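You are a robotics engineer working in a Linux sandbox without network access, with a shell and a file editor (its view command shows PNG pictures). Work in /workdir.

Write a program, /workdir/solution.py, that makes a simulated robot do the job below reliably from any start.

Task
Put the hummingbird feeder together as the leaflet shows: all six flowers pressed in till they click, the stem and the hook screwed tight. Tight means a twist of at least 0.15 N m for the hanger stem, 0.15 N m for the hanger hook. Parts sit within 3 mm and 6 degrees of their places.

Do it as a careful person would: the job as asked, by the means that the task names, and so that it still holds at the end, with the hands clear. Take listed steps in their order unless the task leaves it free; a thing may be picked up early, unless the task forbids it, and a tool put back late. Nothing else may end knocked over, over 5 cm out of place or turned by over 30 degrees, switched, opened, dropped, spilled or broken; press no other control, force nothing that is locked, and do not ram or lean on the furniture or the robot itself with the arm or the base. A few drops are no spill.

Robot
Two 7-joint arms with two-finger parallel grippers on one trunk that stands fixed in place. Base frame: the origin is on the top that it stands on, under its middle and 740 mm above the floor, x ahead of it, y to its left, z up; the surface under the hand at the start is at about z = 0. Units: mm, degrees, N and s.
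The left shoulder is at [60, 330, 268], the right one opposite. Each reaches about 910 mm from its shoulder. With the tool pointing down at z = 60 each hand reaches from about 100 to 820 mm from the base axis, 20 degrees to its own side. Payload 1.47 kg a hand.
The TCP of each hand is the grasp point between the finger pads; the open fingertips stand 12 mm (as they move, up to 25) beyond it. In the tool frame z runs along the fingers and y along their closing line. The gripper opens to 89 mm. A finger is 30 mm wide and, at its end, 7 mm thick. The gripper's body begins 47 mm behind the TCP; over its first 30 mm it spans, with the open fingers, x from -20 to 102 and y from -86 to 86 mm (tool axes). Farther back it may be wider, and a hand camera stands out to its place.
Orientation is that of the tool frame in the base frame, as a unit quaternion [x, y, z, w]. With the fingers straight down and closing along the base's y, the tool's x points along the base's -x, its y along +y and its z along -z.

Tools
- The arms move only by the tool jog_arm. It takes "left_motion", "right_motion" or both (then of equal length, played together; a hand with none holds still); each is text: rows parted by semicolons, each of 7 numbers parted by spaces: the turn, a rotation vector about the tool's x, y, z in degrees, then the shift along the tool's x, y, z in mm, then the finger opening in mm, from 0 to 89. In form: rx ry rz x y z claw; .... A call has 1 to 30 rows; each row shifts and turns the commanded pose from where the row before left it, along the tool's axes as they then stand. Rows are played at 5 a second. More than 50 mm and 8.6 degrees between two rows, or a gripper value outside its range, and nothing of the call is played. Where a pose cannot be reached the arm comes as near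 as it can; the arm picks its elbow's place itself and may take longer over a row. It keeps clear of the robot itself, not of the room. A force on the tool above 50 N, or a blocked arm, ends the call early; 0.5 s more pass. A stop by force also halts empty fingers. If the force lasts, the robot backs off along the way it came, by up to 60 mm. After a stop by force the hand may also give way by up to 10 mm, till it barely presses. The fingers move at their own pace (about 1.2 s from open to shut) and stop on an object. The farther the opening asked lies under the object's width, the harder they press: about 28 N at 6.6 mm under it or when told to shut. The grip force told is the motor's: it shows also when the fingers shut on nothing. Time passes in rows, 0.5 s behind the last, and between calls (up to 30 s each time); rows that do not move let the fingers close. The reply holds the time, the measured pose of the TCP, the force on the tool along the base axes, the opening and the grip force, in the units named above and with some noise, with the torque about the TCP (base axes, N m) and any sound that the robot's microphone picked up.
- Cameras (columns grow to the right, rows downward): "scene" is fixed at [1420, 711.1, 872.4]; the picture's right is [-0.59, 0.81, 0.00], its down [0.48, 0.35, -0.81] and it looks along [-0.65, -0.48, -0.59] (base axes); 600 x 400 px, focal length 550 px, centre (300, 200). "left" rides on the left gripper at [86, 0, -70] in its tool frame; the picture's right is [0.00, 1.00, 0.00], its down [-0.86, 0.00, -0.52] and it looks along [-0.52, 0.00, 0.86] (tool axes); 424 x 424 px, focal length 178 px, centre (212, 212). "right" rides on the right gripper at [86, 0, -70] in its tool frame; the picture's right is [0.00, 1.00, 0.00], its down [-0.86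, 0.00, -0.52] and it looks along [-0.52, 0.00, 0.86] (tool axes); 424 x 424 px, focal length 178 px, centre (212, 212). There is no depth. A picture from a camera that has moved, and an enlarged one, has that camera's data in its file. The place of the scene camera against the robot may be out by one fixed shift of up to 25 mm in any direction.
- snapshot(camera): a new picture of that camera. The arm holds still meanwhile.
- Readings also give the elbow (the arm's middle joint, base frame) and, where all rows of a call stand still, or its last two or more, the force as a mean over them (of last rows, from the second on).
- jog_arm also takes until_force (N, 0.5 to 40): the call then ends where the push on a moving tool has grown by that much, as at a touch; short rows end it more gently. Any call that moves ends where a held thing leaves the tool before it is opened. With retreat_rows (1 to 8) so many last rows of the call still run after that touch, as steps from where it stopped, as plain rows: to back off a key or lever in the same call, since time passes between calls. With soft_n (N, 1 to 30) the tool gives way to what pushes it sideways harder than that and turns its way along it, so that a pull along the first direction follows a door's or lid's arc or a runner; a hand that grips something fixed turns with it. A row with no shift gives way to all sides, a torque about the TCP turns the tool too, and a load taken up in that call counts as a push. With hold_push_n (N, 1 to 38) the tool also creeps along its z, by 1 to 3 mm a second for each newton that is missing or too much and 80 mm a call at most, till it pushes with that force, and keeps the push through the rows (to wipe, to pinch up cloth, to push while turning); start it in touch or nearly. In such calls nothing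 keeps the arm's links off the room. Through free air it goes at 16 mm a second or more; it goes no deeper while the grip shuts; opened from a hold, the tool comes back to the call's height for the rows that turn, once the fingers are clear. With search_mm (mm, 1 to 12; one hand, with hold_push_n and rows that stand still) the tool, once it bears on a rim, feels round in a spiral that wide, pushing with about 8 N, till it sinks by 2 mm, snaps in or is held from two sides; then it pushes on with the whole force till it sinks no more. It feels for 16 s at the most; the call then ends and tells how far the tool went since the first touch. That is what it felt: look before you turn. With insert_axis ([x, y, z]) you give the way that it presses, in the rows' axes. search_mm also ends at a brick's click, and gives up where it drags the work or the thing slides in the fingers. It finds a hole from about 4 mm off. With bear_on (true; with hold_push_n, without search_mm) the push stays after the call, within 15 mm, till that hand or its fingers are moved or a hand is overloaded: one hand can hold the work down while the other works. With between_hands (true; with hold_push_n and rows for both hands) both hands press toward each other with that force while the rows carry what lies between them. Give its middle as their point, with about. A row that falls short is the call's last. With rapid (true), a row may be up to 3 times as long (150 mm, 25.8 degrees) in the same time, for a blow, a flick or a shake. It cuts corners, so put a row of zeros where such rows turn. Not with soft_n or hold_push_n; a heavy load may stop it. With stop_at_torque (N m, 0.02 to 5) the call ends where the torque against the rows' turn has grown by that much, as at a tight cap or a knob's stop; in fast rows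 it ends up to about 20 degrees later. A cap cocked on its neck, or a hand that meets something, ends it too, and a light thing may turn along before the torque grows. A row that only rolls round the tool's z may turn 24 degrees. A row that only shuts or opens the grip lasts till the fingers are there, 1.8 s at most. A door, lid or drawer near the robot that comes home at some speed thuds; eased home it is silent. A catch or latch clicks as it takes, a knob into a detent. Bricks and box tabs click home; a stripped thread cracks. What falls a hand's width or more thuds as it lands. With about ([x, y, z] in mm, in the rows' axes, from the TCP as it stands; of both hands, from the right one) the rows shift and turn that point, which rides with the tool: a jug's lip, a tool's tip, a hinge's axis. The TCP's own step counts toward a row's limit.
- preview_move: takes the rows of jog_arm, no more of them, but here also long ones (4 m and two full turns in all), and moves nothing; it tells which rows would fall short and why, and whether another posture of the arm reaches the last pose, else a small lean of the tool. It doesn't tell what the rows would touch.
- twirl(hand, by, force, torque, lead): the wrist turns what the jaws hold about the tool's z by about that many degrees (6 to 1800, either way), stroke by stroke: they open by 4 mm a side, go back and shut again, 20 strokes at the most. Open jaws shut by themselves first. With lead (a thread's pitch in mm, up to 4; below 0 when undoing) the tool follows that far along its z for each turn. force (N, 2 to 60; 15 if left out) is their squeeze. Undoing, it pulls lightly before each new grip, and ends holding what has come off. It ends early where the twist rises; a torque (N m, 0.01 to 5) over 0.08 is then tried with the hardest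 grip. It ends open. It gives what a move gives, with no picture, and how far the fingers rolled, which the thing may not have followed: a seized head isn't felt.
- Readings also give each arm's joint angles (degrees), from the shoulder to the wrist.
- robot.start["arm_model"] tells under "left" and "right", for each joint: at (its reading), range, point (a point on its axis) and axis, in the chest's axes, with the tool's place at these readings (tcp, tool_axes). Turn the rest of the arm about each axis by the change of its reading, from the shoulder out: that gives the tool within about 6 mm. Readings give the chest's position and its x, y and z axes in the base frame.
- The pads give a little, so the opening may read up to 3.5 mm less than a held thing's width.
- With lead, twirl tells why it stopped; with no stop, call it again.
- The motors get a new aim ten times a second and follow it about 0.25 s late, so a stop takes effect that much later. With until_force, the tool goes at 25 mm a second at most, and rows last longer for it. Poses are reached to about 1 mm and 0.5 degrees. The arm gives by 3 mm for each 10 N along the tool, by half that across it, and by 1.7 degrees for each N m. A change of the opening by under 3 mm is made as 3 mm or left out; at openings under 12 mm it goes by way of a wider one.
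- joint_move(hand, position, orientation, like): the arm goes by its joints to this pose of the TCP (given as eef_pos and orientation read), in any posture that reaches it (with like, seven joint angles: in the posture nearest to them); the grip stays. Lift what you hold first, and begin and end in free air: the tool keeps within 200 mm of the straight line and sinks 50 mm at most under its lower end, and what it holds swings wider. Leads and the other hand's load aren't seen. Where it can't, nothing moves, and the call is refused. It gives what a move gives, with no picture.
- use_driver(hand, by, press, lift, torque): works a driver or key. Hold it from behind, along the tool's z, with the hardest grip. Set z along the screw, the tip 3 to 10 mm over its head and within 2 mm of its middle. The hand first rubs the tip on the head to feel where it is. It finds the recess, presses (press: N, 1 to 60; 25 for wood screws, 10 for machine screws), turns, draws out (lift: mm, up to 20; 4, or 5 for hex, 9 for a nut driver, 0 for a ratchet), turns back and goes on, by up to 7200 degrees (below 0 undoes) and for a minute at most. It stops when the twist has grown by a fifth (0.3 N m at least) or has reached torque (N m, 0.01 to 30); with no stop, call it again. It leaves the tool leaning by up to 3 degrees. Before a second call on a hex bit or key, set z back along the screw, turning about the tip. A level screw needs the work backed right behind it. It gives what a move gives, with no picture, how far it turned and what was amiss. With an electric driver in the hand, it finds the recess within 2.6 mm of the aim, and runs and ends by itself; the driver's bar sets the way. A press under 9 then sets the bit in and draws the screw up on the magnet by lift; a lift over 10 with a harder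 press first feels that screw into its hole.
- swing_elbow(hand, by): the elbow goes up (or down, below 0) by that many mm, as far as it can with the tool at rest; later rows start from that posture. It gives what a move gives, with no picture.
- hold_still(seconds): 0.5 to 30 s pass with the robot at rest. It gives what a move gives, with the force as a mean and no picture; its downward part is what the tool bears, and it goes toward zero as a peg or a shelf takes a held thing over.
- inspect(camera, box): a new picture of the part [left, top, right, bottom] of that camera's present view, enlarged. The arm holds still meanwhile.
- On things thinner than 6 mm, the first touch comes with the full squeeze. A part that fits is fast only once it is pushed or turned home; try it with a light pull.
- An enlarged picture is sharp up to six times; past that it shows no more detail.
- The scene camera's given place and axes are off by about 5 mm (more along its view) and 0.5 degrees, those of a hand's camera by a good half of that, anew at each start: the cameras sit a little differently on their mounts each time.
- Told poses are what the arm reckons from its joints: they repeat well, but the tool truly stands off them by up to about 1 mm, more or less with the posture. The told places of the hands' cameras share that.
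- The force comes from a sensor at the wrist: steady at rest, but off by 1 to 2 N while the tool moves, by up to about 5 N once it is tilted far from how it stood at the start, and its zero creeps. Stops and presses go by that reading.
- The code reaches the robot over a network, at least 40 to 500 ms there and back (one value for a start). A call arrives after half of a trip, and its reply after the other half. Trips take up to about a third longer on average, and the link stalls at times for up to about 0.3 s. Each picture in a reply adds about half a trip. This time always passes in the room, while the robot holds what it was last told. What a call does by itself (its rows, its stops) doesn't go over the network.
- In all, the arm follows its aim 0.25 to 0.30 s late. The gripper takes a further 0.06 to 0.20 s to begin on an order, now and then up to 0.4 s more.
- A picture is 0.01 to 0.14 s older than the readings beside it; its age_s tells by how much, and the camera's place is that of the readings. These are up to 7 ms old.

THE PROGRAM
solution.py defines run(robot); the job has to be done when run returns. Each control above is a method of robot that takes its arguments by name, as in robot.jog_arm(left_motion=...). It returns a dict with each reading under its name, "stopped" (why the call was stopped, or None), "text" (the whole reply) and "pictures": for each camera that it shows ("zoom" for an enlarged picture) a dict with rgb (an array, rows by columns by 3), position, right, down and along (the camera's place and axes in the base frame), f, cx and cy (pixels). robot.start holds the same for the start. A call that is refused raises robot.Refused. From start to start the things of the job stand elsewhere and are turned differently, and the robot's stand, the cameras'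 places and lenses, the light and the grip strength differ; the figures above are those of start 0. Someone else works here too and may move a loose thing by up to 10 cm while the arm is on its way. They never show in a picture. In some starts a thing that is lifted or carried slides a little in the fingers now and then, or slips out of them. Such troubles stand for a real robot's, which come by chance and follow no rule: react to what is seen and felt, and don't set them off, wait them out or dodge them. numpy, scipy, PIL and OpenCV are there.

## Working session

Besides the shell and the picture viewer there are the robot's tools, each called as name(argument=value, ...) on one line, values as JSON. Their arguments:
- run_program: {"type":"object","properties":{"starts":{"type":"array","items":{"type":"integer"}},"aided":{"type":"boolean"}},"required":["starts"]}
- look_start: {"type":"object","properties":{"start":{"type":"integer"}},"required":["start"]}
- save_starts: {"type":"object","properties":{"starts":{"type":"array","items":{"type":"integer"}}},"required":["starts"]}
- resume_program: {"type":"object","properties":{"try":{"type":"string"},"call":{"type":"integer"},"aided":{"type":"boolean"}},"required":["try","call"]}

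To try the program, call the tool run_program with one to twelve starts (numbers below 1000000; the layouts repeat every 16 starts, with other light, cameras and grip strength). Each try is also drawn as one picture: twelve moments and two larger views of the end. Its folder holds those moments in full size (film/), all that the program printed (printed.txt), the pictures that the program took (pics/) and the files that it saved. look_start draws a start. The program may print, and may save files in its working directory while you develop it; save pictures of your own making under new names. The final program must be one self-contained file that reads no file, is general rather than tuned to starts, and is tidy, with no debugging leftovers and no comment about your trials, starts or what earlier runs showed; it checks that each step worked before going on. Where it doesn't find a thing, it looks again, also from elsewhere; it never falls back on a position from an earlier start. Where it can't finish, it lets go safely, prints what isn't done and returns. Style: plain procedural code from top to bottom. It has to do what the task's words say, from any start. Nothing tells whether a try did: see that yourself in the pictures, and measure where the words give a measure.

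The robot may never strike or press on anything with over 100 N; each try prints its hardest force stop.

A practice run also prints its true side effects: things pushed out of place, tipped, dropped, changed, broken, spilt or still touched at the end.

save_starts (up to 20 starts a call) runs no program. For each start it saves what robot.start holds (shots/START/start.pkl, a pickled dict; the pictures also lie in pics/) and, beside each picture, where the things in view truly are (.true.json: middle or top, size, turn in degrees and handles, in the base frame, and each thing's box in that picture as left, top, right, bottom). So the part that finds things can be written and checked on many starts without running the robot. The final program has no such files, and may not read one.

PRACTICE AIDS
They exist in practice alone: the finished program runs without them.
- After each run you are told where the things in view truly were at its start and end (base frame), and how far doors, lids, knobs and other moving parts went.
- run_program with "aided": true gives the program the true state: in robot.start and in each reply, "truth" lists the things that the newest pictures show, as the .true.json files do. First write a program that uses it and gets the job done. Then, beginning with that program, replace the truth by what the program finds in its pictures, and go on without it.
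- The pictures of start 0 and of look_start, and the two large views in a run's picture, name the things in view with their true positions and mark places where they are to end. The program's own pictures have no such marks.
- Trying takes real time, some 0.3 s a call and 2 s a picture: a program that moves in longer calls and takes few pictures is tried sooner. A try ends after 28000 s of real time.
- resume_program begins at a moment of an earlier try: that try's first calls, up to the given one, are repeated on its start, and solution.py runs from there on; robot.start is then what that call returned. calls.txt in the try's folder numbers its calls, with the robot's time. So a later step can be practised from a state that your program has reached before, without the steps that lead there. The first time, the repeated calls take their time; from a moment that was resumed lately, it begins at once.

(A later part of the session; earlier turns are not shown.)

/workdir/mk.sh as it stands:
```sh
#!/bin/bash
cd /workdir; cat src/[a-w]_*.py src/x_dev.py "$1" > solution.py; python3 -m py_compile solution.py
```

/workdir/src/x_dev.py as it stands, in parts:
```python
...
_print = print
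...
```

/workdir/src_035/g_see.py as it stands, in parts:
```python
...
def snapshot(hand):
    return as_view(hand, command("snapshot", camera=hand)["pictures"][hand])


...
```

View /workdir/v/m.jpg

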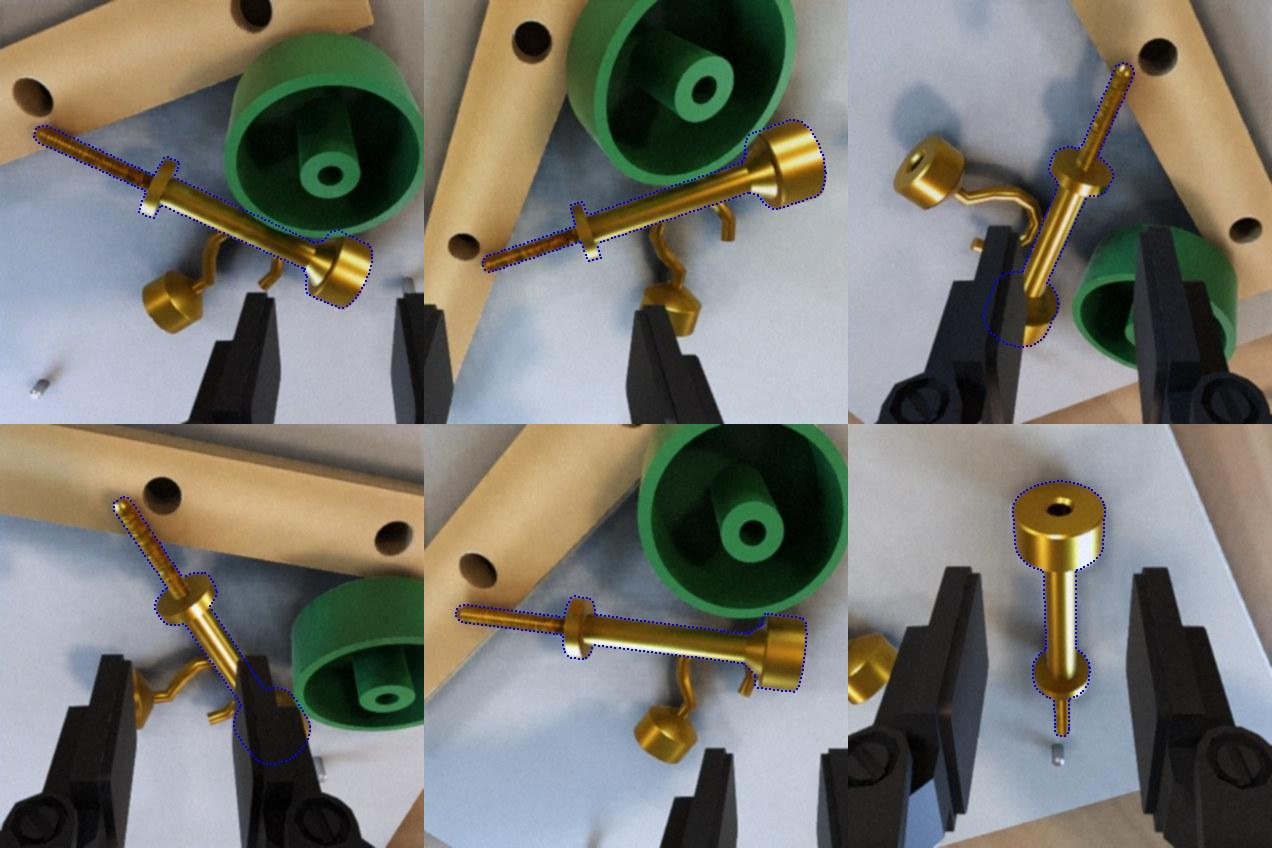

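```bash
cd /workdir && ls runs/037_start125 | grep -v "^d0" ; sed -n 538,552p runs/037_start125/calls.txt; head -3 runs/037_start125/calls.txt; cat > e.py <<'E'
def run(robot):
    _print(robot.start['text'])
    for k in range(2):
        r = robot.hold_still(seconds=0.6); _print(r['text'][-900:] if k == 0 else (r['right_force'], r['right_eef_pos']))
    r = robot.hold_still(seconds=2); _print(r['right_force'])
    r = robot.jog_arm(right_motion='0 0 0 0 0 -10 9; 0 0 0 0 0 -10 9; 0 0 0 0 0 0 9; 0 0 0 0 0 0 9; 0 0 0 0 0 0 9'); _print(r['right_force'], r['right_eef_pos'])
    r = robot.hold_still(seconds=2); _print(r['right_force'], r['right_ft_torque'], r['left_force'])
    r = robot.snapshot(camera='scene'); _print([(t['name'], t['centre']) for t in r['truth'] if 'dish' in t['name'] or 'stem' in t['name']])
E
./mk.sh e.py
```

```text
calls.txt
film
film.png
log.txt
pics
printed.txt
solution.py
state_free1.pkl
state_free2.pkl
state_free3.pkl
state_free4.pkl
state_free5.pkl
state_free6.pkl
state_free7.pkl
state_free8.pkl
state_free_hands.pkl
state_screw_stem_on.pkl
views.pkl
538 877.1 s joint_move
539 878.4 s jog_arm
540 878.5 s inspect
541 878.8 s inspect
542 880.8 s jog_arm
543 882.6 s jog_arm
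544 883.8 s hold_still
545 884.9 s jog_arm
546 886.6 s jog_arm
547 893.4 s jog_arm
548 895.9 s jog_arm
549 898.5 s jog_arm
550 899.7 s hold_still
551 900.8 s jog_arm
552 907.5 s jog_arm
1 4.3 s joint_move
2 5.4 s jog_arm
3 9.0 s joint_move
```

resume_program(try="037_start125", call=550, aided=true)

```text
start 125: the program ran to its end; ended at 909 s after 6 calls; force stops 0; side effects: hf stem is still touched; picture: runs/038_start125/film.png
truly, at the start (base frame, mm): feeder dish middle [594.0, -154.0, 30.0], turned 51.0 degrees; feeder cover middle [609.0, -408.0, 24.0], turned 163.0 degrees; ant moat middle [725.0, 85.0, 25.0], turned -96.0 degrees; feeder flower middle [431.0, 129.0, 22.0], turned 32.0 degrees; feeder flower middle [439.0, 47.0, 22.0], turned 15.0 degrees; feeder flower middle [707.0, 261.0, 19.0], turned 112.0 degrees; feeder flower middle [638.0, 215.0, 22.0], turned -152.0 degrees; feeder flower middle [561.0, 48.0, 22.0], turned 24.0 degrees; feeder flower middle [654.0, 312.0, 9.0], turned 145.0 degrees; hanger stem middle [497.0, 78.0, 65.0], turned 89.0 degrees; hanger hook middle [531.0, 143.0, 18.0], turned 11.0 degrees; feeder leaflet middle [263.0, -181.0, 133.0], turned 91.0 degrees; white cutting board middle [582.0, -436.0, 5.0], turned 95.0 degrees
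truly, at the end (base frame, mm): feeder dish middle [604.0, -152.0, 55.0], turned 49.0 degrees; feeder cover middle [605.0, -152.0, 66.0], turned 178.0 degrees; ant moat middle [569.0, 85.0, 32.0], turned -101.0 degrees; feeder flower middle [576.0, -198.0, 68.0], turned 17.0 degrees; feeder flower middle [659.0, -154.0, 68.0], turned 15.0 degrees; feeder flower middle [551.0, -150.0, 68.0], turned 17.0 degrees; feeder flower middle [633.0, -106.0, 68.0], turned 161.0 degrees; feeder flower middle [630.0, -200.0, 68.0], turned 122.0 degrees; feeder flower middle [579.0, -104.0, 68.0], turned 71.0 degrees; hanger stem middle [604.0, -152.0, 138.0], turned 165.0 degrees; hanger hook middle [531.0, 144.0, 18.0], turned 11.0 degrees; white cutting board middle [582.0, -436.0, 5.0], turned 95.0 degrees; feeder leaflet middle [263.0, -181.0, 133.0], turned 91.0 degrees; white peg board middle [568.0, 163.0, 12.0], turned 89.0 degrees
time: 899.7
left_eef_pos: [330.5, 519.9, 300.1]
left_orientation: [0.953, 0.303, -0.001, 0.0]
left_force: [-0.1, 0.5, 0.3]
left_mean force: [-0.08, 0.47, 0.25]
left_ft_torque: [-0.06, -0.03, -0.01]
left_grip_width: 31.2
left_finger_force: 0.0
left_joint angles: [-35.2, -29.0, 0.1, 132.2, 0.0, 76.9, 0.2]
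left_elbow: [-19.0, 274.9, 550.0]
right_eef_pos: [602.9, -152.9, 144.5]
right_orientation: [-0.416, 0.909, 0.001, -0.002]
right_force: [-0.2, -0.1, -0.2]
right_mean force: [-0.14, -0.17, -0.16]
right_ft_torque: [0.02, -0.03, 0.0]
right_grip_width: 19.5
right_finger_force: 27.3
right_joint angles: [52.8, 30.3, -41.8, 98.5, 23.0, 60.2, 134.0]
right_elbow: [197.9, -205.9, 501.1]
chest position: [-0.1, 0.1, 268.0]
chest axes: [[1.0, 0.0, -0.0001], [0.0, 1.0, 0.0], [0.0001, 0.0, 1.0]]
time: 901.0
left_eef_pos: [330.5, 519.9, 300.1]
left_orientation: [0.953, 0.303, -0.001, 0.0]
left_force: [0.0, 0.5, 0.2]
left_mean force: [-0.09, 0.48, 0.26]
left_ft_torque: [-0.06, -0.02, -0.01]
left_grip_width: 31.2
left_finger_force: 0.0
left_joint angles: [-35.2, -29.0, 0.1, 132.2, 0.0, 76.9, 0.2]
left_elbow: [-19.0, 274.9, 550.0]
right_eef_pos: [602.9, -152.9, 144.5]
right_orientation: [-0.416, 0.909, 0.001, -0.002]
right_force: [-0.2, -0.2, -0.2]
right_mean force: [-0.16, -0.15, -0.17]
right_ft_torque: [0.04, -0.03, 0.0]
right_grip_width: 19.5
right_finger_force: 27.6
right_joint angles: [52.8, 30.3, -41.8, 98.5, 23.0, 60.2, 134.0]
right_elbow: [197.9, -205.9, 501.1]
chest position: [-0.1, 0.1, 268.0]
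chest axes: [[1.0, 0.0, -0.0001], [0.0, 1.0, 0.0], [0.0001, 0.0, 1.0]]
([-0.1, -0.2, -0.3], [602.9, -152.9, 144.5])
[-0.2, -0.1, -0.2]
[-0.1, -0.3, -0.3] [603.3, -152.9, 164.2]
[-0.1, -0.2, -0.3] [0.03, -0.01, 0.0] [-0.1, 0.5, 0.3]
[('feeder dish', [604.0, -152.0, 55.0]), ('hanger stem', [604.0, -152.0, 138.0])]
```

```bash
cd /workdir; ls; wc -l src/*; cat mk.sh; ls runs | tail -20
```

```text
__pycache__
cal1.py
dbg.py
e.py
ed.py
fitshape.py
gather.py
lib0.py
mk.sh
mont.py
off.py
pics
runs
shots
shp.py
solution.py
src
src_032
src_035
src_old
start0
t1.py
t10.py
t11.py
t12.py
t13.py
t14.py
t15.py
t16.py
t17.py
t18.py
t19.py
t2.py
t20.py
t21.py
t3.py
t4.py
t5.py
t6.py
t7.py
t8.py
t9.py
v
   21 src/a_head.py
   69 src/b_geom.py
   72 src/c_shapes.py
  211 src/d_fit.py
   96 src/e_room.py
  253 src/f_arm.py
  136 src/g_see.py
  290 src/h_survey.py
  150 src/i_plan.py
  305 src/j_handle.py
  196 src/k_steps.py
  117 src/x_dev.py
 1916 total
#!/bin/bash
cd /workdir; cat src/[a-w]_*.py src/x_dev.py "$1" > solution.py; python3 -m py_compile solution.py
032_start110
032_start97
032_start98
033_start109
034_start109
035_start111
035_start112
035_start113
035_start114
035_start115
035_start116
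035_start117
035_start120
035_start121
035_start125
035_start126
035_start127
036_start112
037_start125
038_start125
```

```bash
cd /workdir; cat src/a_head.py src/b_geom.py src/c_shapes.py
```

```text
"""Puts the hummingbird feeder together: cover, six flowers, stem, ant moat, hook.

Poses are 4 x 4 matrices in the base frame, in millimetres; angles are in degrees.
A step that fails raises RuntimeError; the hands are then freed and the step is tried afresh.
"""
import heapq
from functools import cache
from itertools import product

import cv2
import numpy as np
from scipy import ndimage
from scipy.spatial.transform import Rotation

UP = np.array([0.0, 0.0, 1.0])
HANDS = ("left", "right")
OTHER = {"left": "right", "right": "left"}
CAMERA_PLACE = np.array([86.0, 0.0, -70.0])
CAMERA_AXES = np.array([[0.0, 1.0, 0.0], [-0.856, 0.0, -0.517], [-0.517, 0.0, 0.856]])

state = {}


# ---------------------------------------------------------------- geometry

def unit(v):
    return v / np.linalg.norm(v)


def wrap(degrees):
    return (degrees + 180) % 360 - 180


def turn(vector):
    """Rotation matrix of a rotation vector in degrees."""
    return cv2.Rodrigues(np.radians(np.asarray(vector, float)))[0]


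def turn_vector(R):
    return Rotation.from_matrix(R).as_rotvec(degrees=True)


def angle(a, b):
    return np.degrees(np.arccos(np.clip(unit(a) @ unit(b), -1, 1)))


def bearing(v):
    return np.degrees(np.arctan2(v[1], v[0]))


def span(a, b):
    """Distance between two points, seen from above."""
    return np.hypot(*(a - b)[:2])


def pose(position=(0, 0, 0), R=np.eye(3)):
    T = np.eye(4)
    T[:3, :3], T[:3, 3] = R, position
    return T


def inverse(T):
    return pose(-T[:3, :3].T @ T[:3, 3], T[:3, :3].T)


def shifted(T, by):
    return pose(T[:3, 3] + by, T[:3, :3])


def apply(T, points):
    return np.asarray(points, float) @ T[:3, :3].T + T[:3, 3]


def aim(heading, tilt=0.0):
    """Tool orientation: camera side toward `heading`, fingers raised that way by `tilt`."""
    return turn(UP * heading) @ turn([0, -tilt, 0]) @ np.diag([1.0, -1.0, -1.0])


def heading_of(T):
    return wrap(bearing(T[:3, 1]) + 90)


def backed(T, by):
    """A tool pose drawn back along its fingers."""
    return shifted(T, -by * T[:3, 2])


def upright(T, way=UP):
    """A pose tipped the shortest way so that its z points up, or another way."""
    return pose(T[:3, 3], Rotation.align_vectors([way], [T[:3, 2]])[0].as_matrix() @ T[:3, :3])


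# ---------------------------------------------------------------- shapes of the parts
# A shape is a list of convex pieces. Its origin is the middle of its foot, its z its axis.

def lathe(profile, centre=(0.0, 0.0), sides=32):
    a = np.linspace(0, 2 * np.pi, sides, endpoint=False)
    return np.vstack([np.column_stack([centre[0] + r * np.cos(a), centre[1] + r * np.sin(a), 0 * a + z])
                      for r, z in profile])


def circle(radius, count, first=0.0):
    a = np.radians(first) + np.arange(count) * 2 * np.pi / count
    return np.column_stack([radius * np.cos(a), radius * np.sin(a), 0 * a])


def wire(corners, radius):
    ball = lathe([(radius * np.cos(a), radius * np.sin(a)) for a in np.radians([-75, -40, 0, 40, 75])], sides=10)
    return [np.vstack([ball + a, ball + b]) for a, b in zip(corners, corners[1:])]


PETAL = [(4.9, 13.2), (7.7, 16.8), (8.4, 20.7), (6.3, 23.1)]
BOW = [(12.9 * np.sin(a), 0, 37.9 - 12.9 * np.cos(a)) for a in np.radians(np.linspace(43, 269, 8))]
SHAPES = {
    "flower": [lathe([(3.8, 0), (4.35, 0.6), (4.35, 10)]), lathe([(7.85, 8), (9.1, 14)])]
              + [lathe(PETAL, centre) for centre in circle(7.65, 5)],
    "hook": [lathe([(10.3, 0), (11, 0.7), (11, 10.5), (10.3, 11.2), (1.5, 15.5)])]
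            + wire([(0, 0, 13.5), (0, 0, 21.6)] + BOW, 2.15),
    "moat": [lathe([(26.9, 3), (28, 27)], sides=48), lathe([(8, 0), (8, 30)])],
    "stem": [lathe([(12, 0), (12.8, 0.8), (12.8, 13.3), (12, 14.1)]), lathe([(9, 14), (5, 19)]),
             lathe([(5, 14), (5, 72)]), lathe([(10, 71.3), (10, 75.4)]), lathe([(2.8, 75), (2.8, 109.3), (1.8, 110.5)])],
    "cover": [lathe([(80, 7), (80, 8.2), (76, 12.5)], sides=96)],
    "stud": [lathe([(2.8, -5.3), (2.8, -1.2), (1.8, 0)])],
    "dish": [lathe([(11.1, 4.2), (8, 35.8)]), lathe([(2.8, 35), (2.8, 58.6), (1.8, 59.8)])],
}
MIDDLES = {kind: (np.vstack(pieces).min(0) + np.vstack(pieces).max(0)) / 2 * UP for kind, pieces in SHAPES.items()}
MARKS = {"flower": [20.4 * UP], "cover": circle(54.1, 6) + 10.3 * UP}
GOLDEN = ("flower", "hook", "stem")
SCREWED = ("stem", "hook")
USUAL_AGREEMENT = {"flower": 0.95, "hook": 0.82, "stem": 0.79, "moat": 0.96}

# The room that a part takes, as rounded boxes: half length, half width, bottom, top.
BOUNDS = {
    "dish": [(76, 76, 0, 36), (9, 9, 0, 60)],
    "cover": [(105, 105, 0, 12.5), (16, 16, 0, 27)],
    "flower": [(16, 16, 13, 23), (9, 9, 0, 14)],
    "stem": [(13, 13, 0, 19), (10, 10, 0, 76), (4, 4, 0, 111)],
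    "moat": [(28, 28, 0, 30)],
    "hook": [(11, 11, 0, 15), (15, 3, 20, 53)],
}

# Where a part can be gripped: height on its axis, width there, and how much less it is liked.
GRIPS = {
    "cover": [(21, 31, 0)],
    "flower": [(19, 29.5, 0), (4, 8.7, 6)],
    "stem": [(73.3, 20, 0), (7, 25.6, 0), (40, 10, 1)],
    "moat": [(19, 55.5, 0)],
    "hook": [(38, 4.3, 0), (5.6, 22, 0)],
}

# Heights on the finished feeder, above the table.
COVER_FOOT, PLATE_TOP, DISH_STUD, STEM_FOOT, MOAT_FOOT, STEM_STUD = 27.0, 39.5, 59.8, 54.0, 129.4, 164.5
HOOK_FOOT, HOOK_TOP = 159.4, 212.3

# For each screwed part, the twist in N m that it must resist in the grip, and the millimetres of push
# that keep the feeder from turning meanwhile. The grip slips on the stem, so the fingertips finish it.
# The hook's twist, well above the 0.15 asked, also passes through the stem and so proves both.
TIGHTENING = {"stem": (0.11, 7), "hook": (0.24, 16)}

# How far a pose may be off in a fit: along x, y, z and about them.
LOOSE = (9, 9, 9, 30, 30, 30)
STANDING = (9, 9, 0.02, 0.02, 0.02, 30)
```

```bash
cd /workdir; cat src/d_fit.py src/e_room.py
```

```text
# ---------------------------------------------------------------- fitting shapes to pictures

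def project(view, points):
    local = (np.asarray(points, float) - view["origin"]) @ view["axes"].T
    return view["f"] * local[..., :2] / local[..., 2:] + view["centre"]


def ray(view, pixels):
    flat = (np.asarray(pixels, float) - view["centre"]) / view["f"]
    return np.concatenate([flat, np.ones_like(flat[..., :1])], -1) @ view["axes"]


def at_height(view, pixels, z):
    direction = ray(view, pixels)
    return view["origin"] + direction * (z - view["origin"][2]) / direction[..., 2:]


def scale_at(view, point):
    """Pixels per millimetre at a point."""
    return view["f"] / ((point - view["origin"]) @ view["axes"][2])


def sample(image, pixels):
    pixels = np.ascontiguousarray(pixels, np.float32)
    return cv2.remap(image, pixels, None, cv2.INTER_LINEAR, borderMode=cv2.BORDER_REPLICATE)


def within(view, pixels, margin=0):
    height, width = view["rgb"].shape[:2]
    return ((pixels >= margin) & (pixels <= [width - 1 - margin, height - 1 - margin])).all(-1)


def silhouette(view, pieces, T):
    """Mask of a shape, and the hull of each of its convex pieces."""
    mask = np.zeros(view["rgb"].shape[:2], np.uint8)
    hulls = []
    for piece in pieces:
        points = apply(T, piece)
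        if ((points - view["origin"]) @ view["axes"][2]).min() < 10:
            continue
        pixels = np.clip(project(view, points), -5000, 5000)
        order = cv2.convexHull(pixels.astype(np.float32), returnPoints=False)[:, 0]
        cv2.fillConvexPoly(mask, np.round(pixels[order] * 16).astype(np.int32), 1, shift=4)
        order = np.append(order, order[0])
        hulls.append((piece[order], pixels[order]))
    return mask, hulls


def outline(view, pieces, T):
    """Points on the outline of a shape: in its own frame, as pixels, and their normals."""
    mask, hulls = silhouette(view, pieces, T)
    found = [np.zeros((1, 5))]
    for points, pixels in hulls:
        sides = np.diff(pixels, axis=0)
        lengths = np.linalg.norm(sides, axis=1) + 1e-9
        ends = np.cumsum(lengths)
        along = np.arange(0, ends[-1], 4.0)
        k = np.searchsorted(ends, along)
        back = ((ends[k] - along) / lengths[k])[:, None]
        normals = sides[k, ::-1] * [1, -1] / lengths[k, None]
        found.append(np.hstack([points[k] * back + points[k + 1] * (1 - back), normals]))
    points, normals = np.hsplit(np.vstack(found), [3])
    pixels = project(view, apply(T, points))
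    keep = within(view, pixels, 4) & (sample(mask, (pixels + 2.5 * normals)[None])[0] == 0)
    keep[0] = False
    return points[keep], pixels[keep], normals[keep]


def find_edges(view, pixels, normals, reach):
    """Along each normal, the offset to the outermost place where the part's tint ends, and whether it does."""
    room = int(reach * view["scale"]) + 6
    steps = np.arange(-room, room + 1)
    lines = pixels[:, None] + normals[:, None] * steps[:, None]
    tints = sample(view["tint"], lines)
    inside, outside = tints[:, :-6], tints[:, 6:]
    change = np.linalg.norm(np.diff(sample(view["rgb"], lines), axis=1), axis=2)
    sharp = change[:, 2:-3] + change[:, 3:-2]
    peak = sharp >= ndimage.maximum_filter1d(sharp, 5, axis=1)
    ends = peak & (inside > (1.0 if reach > 2 else 0.6)) & (outside < 0.85) & (inside - outside > 0.33)
    k = 2 * room - 3 - ends[:, ::-1].argmax(1)
    rows = np.arange(len(k))
    near = k[:, None] + np.arange(-3, 3)
    weight = change[rows[:, None], near] ** 3 + 1e-9
    offsets = (weight * (steps[near] + 0.5)).sum(1) / weight.sum(1)
    hidden = sample(view["hidden"], lines)[rows, k + 3] > 0
    return offsets, ends.any(1) & ~hidden & within(view, lines[rows, k], 3)


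def sight_planes(view, pixel):
    """Normals of two planes that meet in the line of sight through a pixel."""
    return np.column_stack([np.eye(2), (view["centre"] - pixel) / view["f"]]) @ view["axes"]


def intersect(views, pixels):
    planes = [sight_planes(view, pixel) for view, pixel in zip(views, pixels)]
    levels = [plane @ view["origin"] for view, plane in zip(views, planes)]
    return np.linalg.lstsq(np.vstack(planes), np.concatenate(levels), rcond=None)[0]


def sighted_marks(view, kind, T, reach):
    """The marks of a part (holes, a flower's eye) that a picture shows: their numbers and pixels."""
    found = {}
    if angle(T[:3, 2], view["origin"] - T[:3, 3]) < 65:
        for k, mark in enumerate(MARKS.get(kind, [])):
            for pixel in view["marks"]:
                if np.linalg.norm(pixel - project(view, apply(T, mark))) < reach * view["scale"]:
                    found[k] = pixel
    return found


def observations(view, kind, T, reach):
    """Points of a part, each with a plane through the camera that it should lie in, its miss and a weight."""
    points, pixels, normals = outline(view, SHAPES[kind], T)
    planes, weights = np.zeros((0, 3)), np.zeros(0)
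    if len(points):
        offsets, good = find_edges(view, pixels, normals, reach)
        flat = (pixels + normals * offsets[:, None] - view["centre"]) / view["f"]
        planes = np.column_stack([normals, -(normals * flat).sum(1)]) @ view["axes"]
        points, planes, weights = points[good], planes[good], np.full(good.sum(), 300 / len(good))
    for k, pixel in sighted_marks(view, kind, T, reach + 2).items():
        points = np.vstack([points, MARKS[kind][k], MARKS[kind][k]])
        planes, weights = np.vstack([planes, sight_planes(view, pixel)]), np.append(weights, [80, 80])
    points, planes = apply(T, points), planes / np.linalg.norm(planes, axis=1, keepdims=True)
    miss = ((points - view["origin"]) * planes).sum(1)
    return points, planes, miss, weights / (1 + (miss / max(0.25, reach / 2 - 0.3)) ** 2)


def refine(views, kind, T, spread=LOOSE, frame=np.eye(3), reach=5, calibrate=False):
    """Move a part until its outline and marks lie where the pictures show them.

    `spread` is how far it may be off along and about the axes of `frame`.
    With `calibrate`, the seat of the hand's camera is corrected along with it.
    """
    axes = np.kron(np.eye(2), frame)
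    prior = np.diag(np.repeat([0, 0, 1.0 ** -2, 0.12 ** -2], 3))
    prior[:6, :6] = axes @ np.diag(np.power(spread, -2.0)) @ axes.T
    count = 12 if calibrate else 6
    moved = np.zeros(12)
    for width in np.maximum(reach * 0.75 ** np.arange(10), 1):
        pivot = apply(T, MIDDLES[kind])
        normal, pull = prior.copy(), -prior @ moved
        for view in views:
            points, planes, miss, weights = observations(view, kind, T, width)
            R = view["tool"][:3, :3]
            J = np.hstack([planes, np.radians(np.cross(points - pivot, planes)),
                           -planes @ R, np.radians(np.cross(planes, points - view["origin"])) @ R])
            normal += J.T @ (J * weights[:, None])
            pull -= J.T @ (weights * miss)
        step = np.linalg.solve(normal[:count, :count], pull[:count])
        moved[:count] += step
        T = pose(pivot + step[:3], turn(step[3:6])) @ shifted(T, -pivot)
        if calibrate:
            state["mount"][views[0]["hand"]] += step[6:]
            views = [mounted(view) for view in views]
    return T


def agreement(views, kind, T):
    """How well a part at a pose covers its colour in the pictures, from 0 to 1."""
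    shares = []
    for view in views:
        shape = silhouette(view, SHAPES[kind], T)[0]
        around = cv2.dilate(shape, np.ones((int(8 * view["scale"]) | 1,) * 2, np.uint8)) > 0
        either = ((shape > 0) | (view["mask"] & around)) & (view["hidden"] == 0)
        shares.append((view["mask"] & (shape > 0)).sum() / max(either.sum(), 0.3 * shape.sum(), 1))
    return float(np.mean(shares))


def lying_ways(kind):
    """Orientations in which a part may have come to rest."""
    leans, rolls = {"flower": ((0, 58, 90, 180), (0, 36)), "hook": ((0, 98), range(0, 360, 45)),
                    "moat": ((0, 25, 90, 180), (0,)), "stem": ((0, 15, 92), (0,))}[kind]
    return [turn(UP * way) @ turn([0, lean, 0]) @ turn(UP * roll) for lean in leans for roll in rolls
            for way in range(0, 360 if lean % 180 else 1, 24)]


def coarse(view):
    """A picture at a quarter of its size, with a map that is positive on the colour sought."""
    signs = np.where(view["hidden"] > 0, 0, view["mask"] - 0.5).astype(np.float32)
    return dict(view, f=view["f"] / 4, centre=(view["centre"] - 1.5) / 4, rgb=view["rgb"][::4, ::4],
                signs=cv2.resize(signs, None, fx=0.25, fy=0.25, interpolation=cv2.INTER_AREA))


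def identify(views, kind, point):
    """The pose of a part near a point from two close pictures, and how well it agrees with them."""
    small = [coarse(view) for view in views]
    guesses = []
    for R in lying_ways(kind):
        T = pose(point - R @ MIDDLES[kind], R)
        pixels = []
        for view in small:
            shape = silhouette(view, SHAPES[kind], T)[0].astype(np.float32)
            room = int(22 * view["scale"] / 4)
            scores = cv2.matchTemplate(np.pad(view["signs"], room), shape, cv2.TM_CCORR)
            pixels.append(project(view, point) + cv2.minMaxLoc(scores)[3] - room)
        T = shifted(T, intersect(small, pixels) - point)
        guesses.append((sum((silhouette(view, SHAPES[kind], T)[0] * view["signs"]).sum() for view in small), T))
    guesses = [T for _, T in sorted(guesses, key=lambda guess: -guess[0])]
    on_end = [T for end in (1, -1) for T in [T for T in guesses if T[2, 2] * end > 0.99][:1]]

    def merit(T):
        sunk = max(0, ground(apply(T, MIDDLES[kind])) - lowest(kind, T) - 3)
        return agreement(views, kind, T) + sum(0.04 * len(sighted_marks(view, kind, T, 1)) for view in views) - sunk / 50

    T = max((refine(views, kind, T) for T in on_end + guesses[:4]), key=merit)
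    T = max((refine(views, kind, T @ pose(R=turn(UP * roll))) for roll in (0, -24, 24)), key=merit)
    if kind == "flower" and angle(T[:3, 2], -UP) < 18:
        T = refine(views, kind, upright(T @ pose(20 * UP), -UP) @ pose(-20 * UP), (9, 9, 9, 0.02, 0.02, 30))
    return T, agreement(views, kind, T)


# ---------------------------------------------------------------- keeping clear of things

def block(T, low, high, rounding=0.0):
    """An obstacle: a box between two corners in the frame T, its upright edges rounded."""
    low, high = np.array(low, float), np.array(high, float)
    return inverse(T @ pose((low + high) / 2)), (high - low) / 2, rounding


def distances(points, blocks):
    """For each point, its distance from the nearest obstacle; below zero inside one."""
    nearest = np.full(len(points), 999.0)
    for T, half, rounding in blocks:
        x, y, z = (np.abs(apply(T, points)) - half + [rounding, rounding, 0]).T
        side = np.hypot(np.maximum(x, 0), np.maximum(y, 0)) + np.minimum(np.maximum(x, y), 0) - rounding
        gap = np.hypot(np.maximum(side, 0), np.maximum(z, 0)) + np.minimum(np.maximum(side, z), 0)
        nearest = np.minimum(nearest, gap)
    return nearest


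def floor(z):
    return block(pose(), (-2000, -2000, -500), (2000, 2000, z))


def ground(point):
    """The height of the table, or of the peg board, under a point."""
    x, y, _ = np.abs(apply(inverse(state["fixtures"]["board"]), point))
    return 10 if x < 150 and y < 125 else 0


def lowest(kind, T):
    return apply(T, np.vstack(SHAPES[kind]))[:, 2].min()


def leaflet_face():
    return block(state["fixtures"]["leaflet"] @ pose(R=turn([0, -25, 0])), (-25, -215, 0), (2, 215, 295))


def part_blocks(kind, T):
    return [block(T, (-x, -y, low), (x, y, high), y) for x, y, low, high in BOUNDS[kind]]


def obstacles(*skipped):
    """Everything known to be on the table, but for some parts."""
    blocks = [floor(0)]
    if "leaflet" in state["fixtures"]:
        blocks.append(leaflet_face())
    if "board" in state["fixtures"]:
        board = state["fixtures"]["board"]
        blocks.append(block(board, (-165, -140, 0), (165, 140, 10)))
        blocks += [block(board, (x, -100, 0), (x + 30, 100, 24)) for x in (25, 95)]
        blocks += [block(board, (-75, y - 5, 0), (-65, y + 5, 24), 5) for y in (-85, 90)]
    for part in state["parts"]:
        if all(part is not skip for skip in skipped):
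            blocks += part_blocks(part["kind"], part["pose"])
    return blocks


def finger_reach(opening):
    """How far the fingertips stand beyond the TCP."""
    return np.sqrt(55 ** 2 - (opening / 2 - 9) ** 2) - 30


def hand_boxes(opening):
    """The fingers, the gripper's body, its camera and its plug, as boxes in the tool frame."""
    tip, y = finger_reach(opening), opening / 2
    finger = [(15, y, y + 7, tip - 6, tip), (15, y, y + 13, tip - 37, tip - 6),
              (17, y, y + 32, tip - 55, tip - 37), (22, y, y + 52, -80, tip - 55)]
    boxes = [((-x, min(side * a, side * b), low), (x, max(side * a, side * b), high))
             for x, a, b, low, high in finger for side in (-1, 1)]
    return boxes + [((-24, -55, -80), (24, 55, -47)), ((-42, -55, -150), (42, 55, -77)),
                    ((20, -26, -100), (107, 26, -52)), ((-60, -30, -120), (-37, 30, -76))]


def hand_blocks(T, opening):
    return [block(T, low, high) for low, high in hand_boxes(opening)]


@cache
def hand_points(opening):
    """Points over the hand, close together on the fingertips."""
    points = []
    for k, (low, high) in enumerate(hand_boxes(opening)):
        step = 8 if k < 4 else 28
        points += product(*[np.linspace(a, b, int((b - a) / step) + 2) for a, b in zip(low, high)])
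    return np.array(points)


def laden_points(hand):
    """Points over a hand and over what it holds."""
    held = state["held"][hand]
    if held is None:
        return hand_points(state["claw"][hand])
    corners = np.vstack([lathe([(x, low), (x, high)], sides=12) for x, _, low, high in BOUNDS[held["kind"]]])
    return np.vstack([hand_points(held["width"]), apply(held["pose"], corners)])
```

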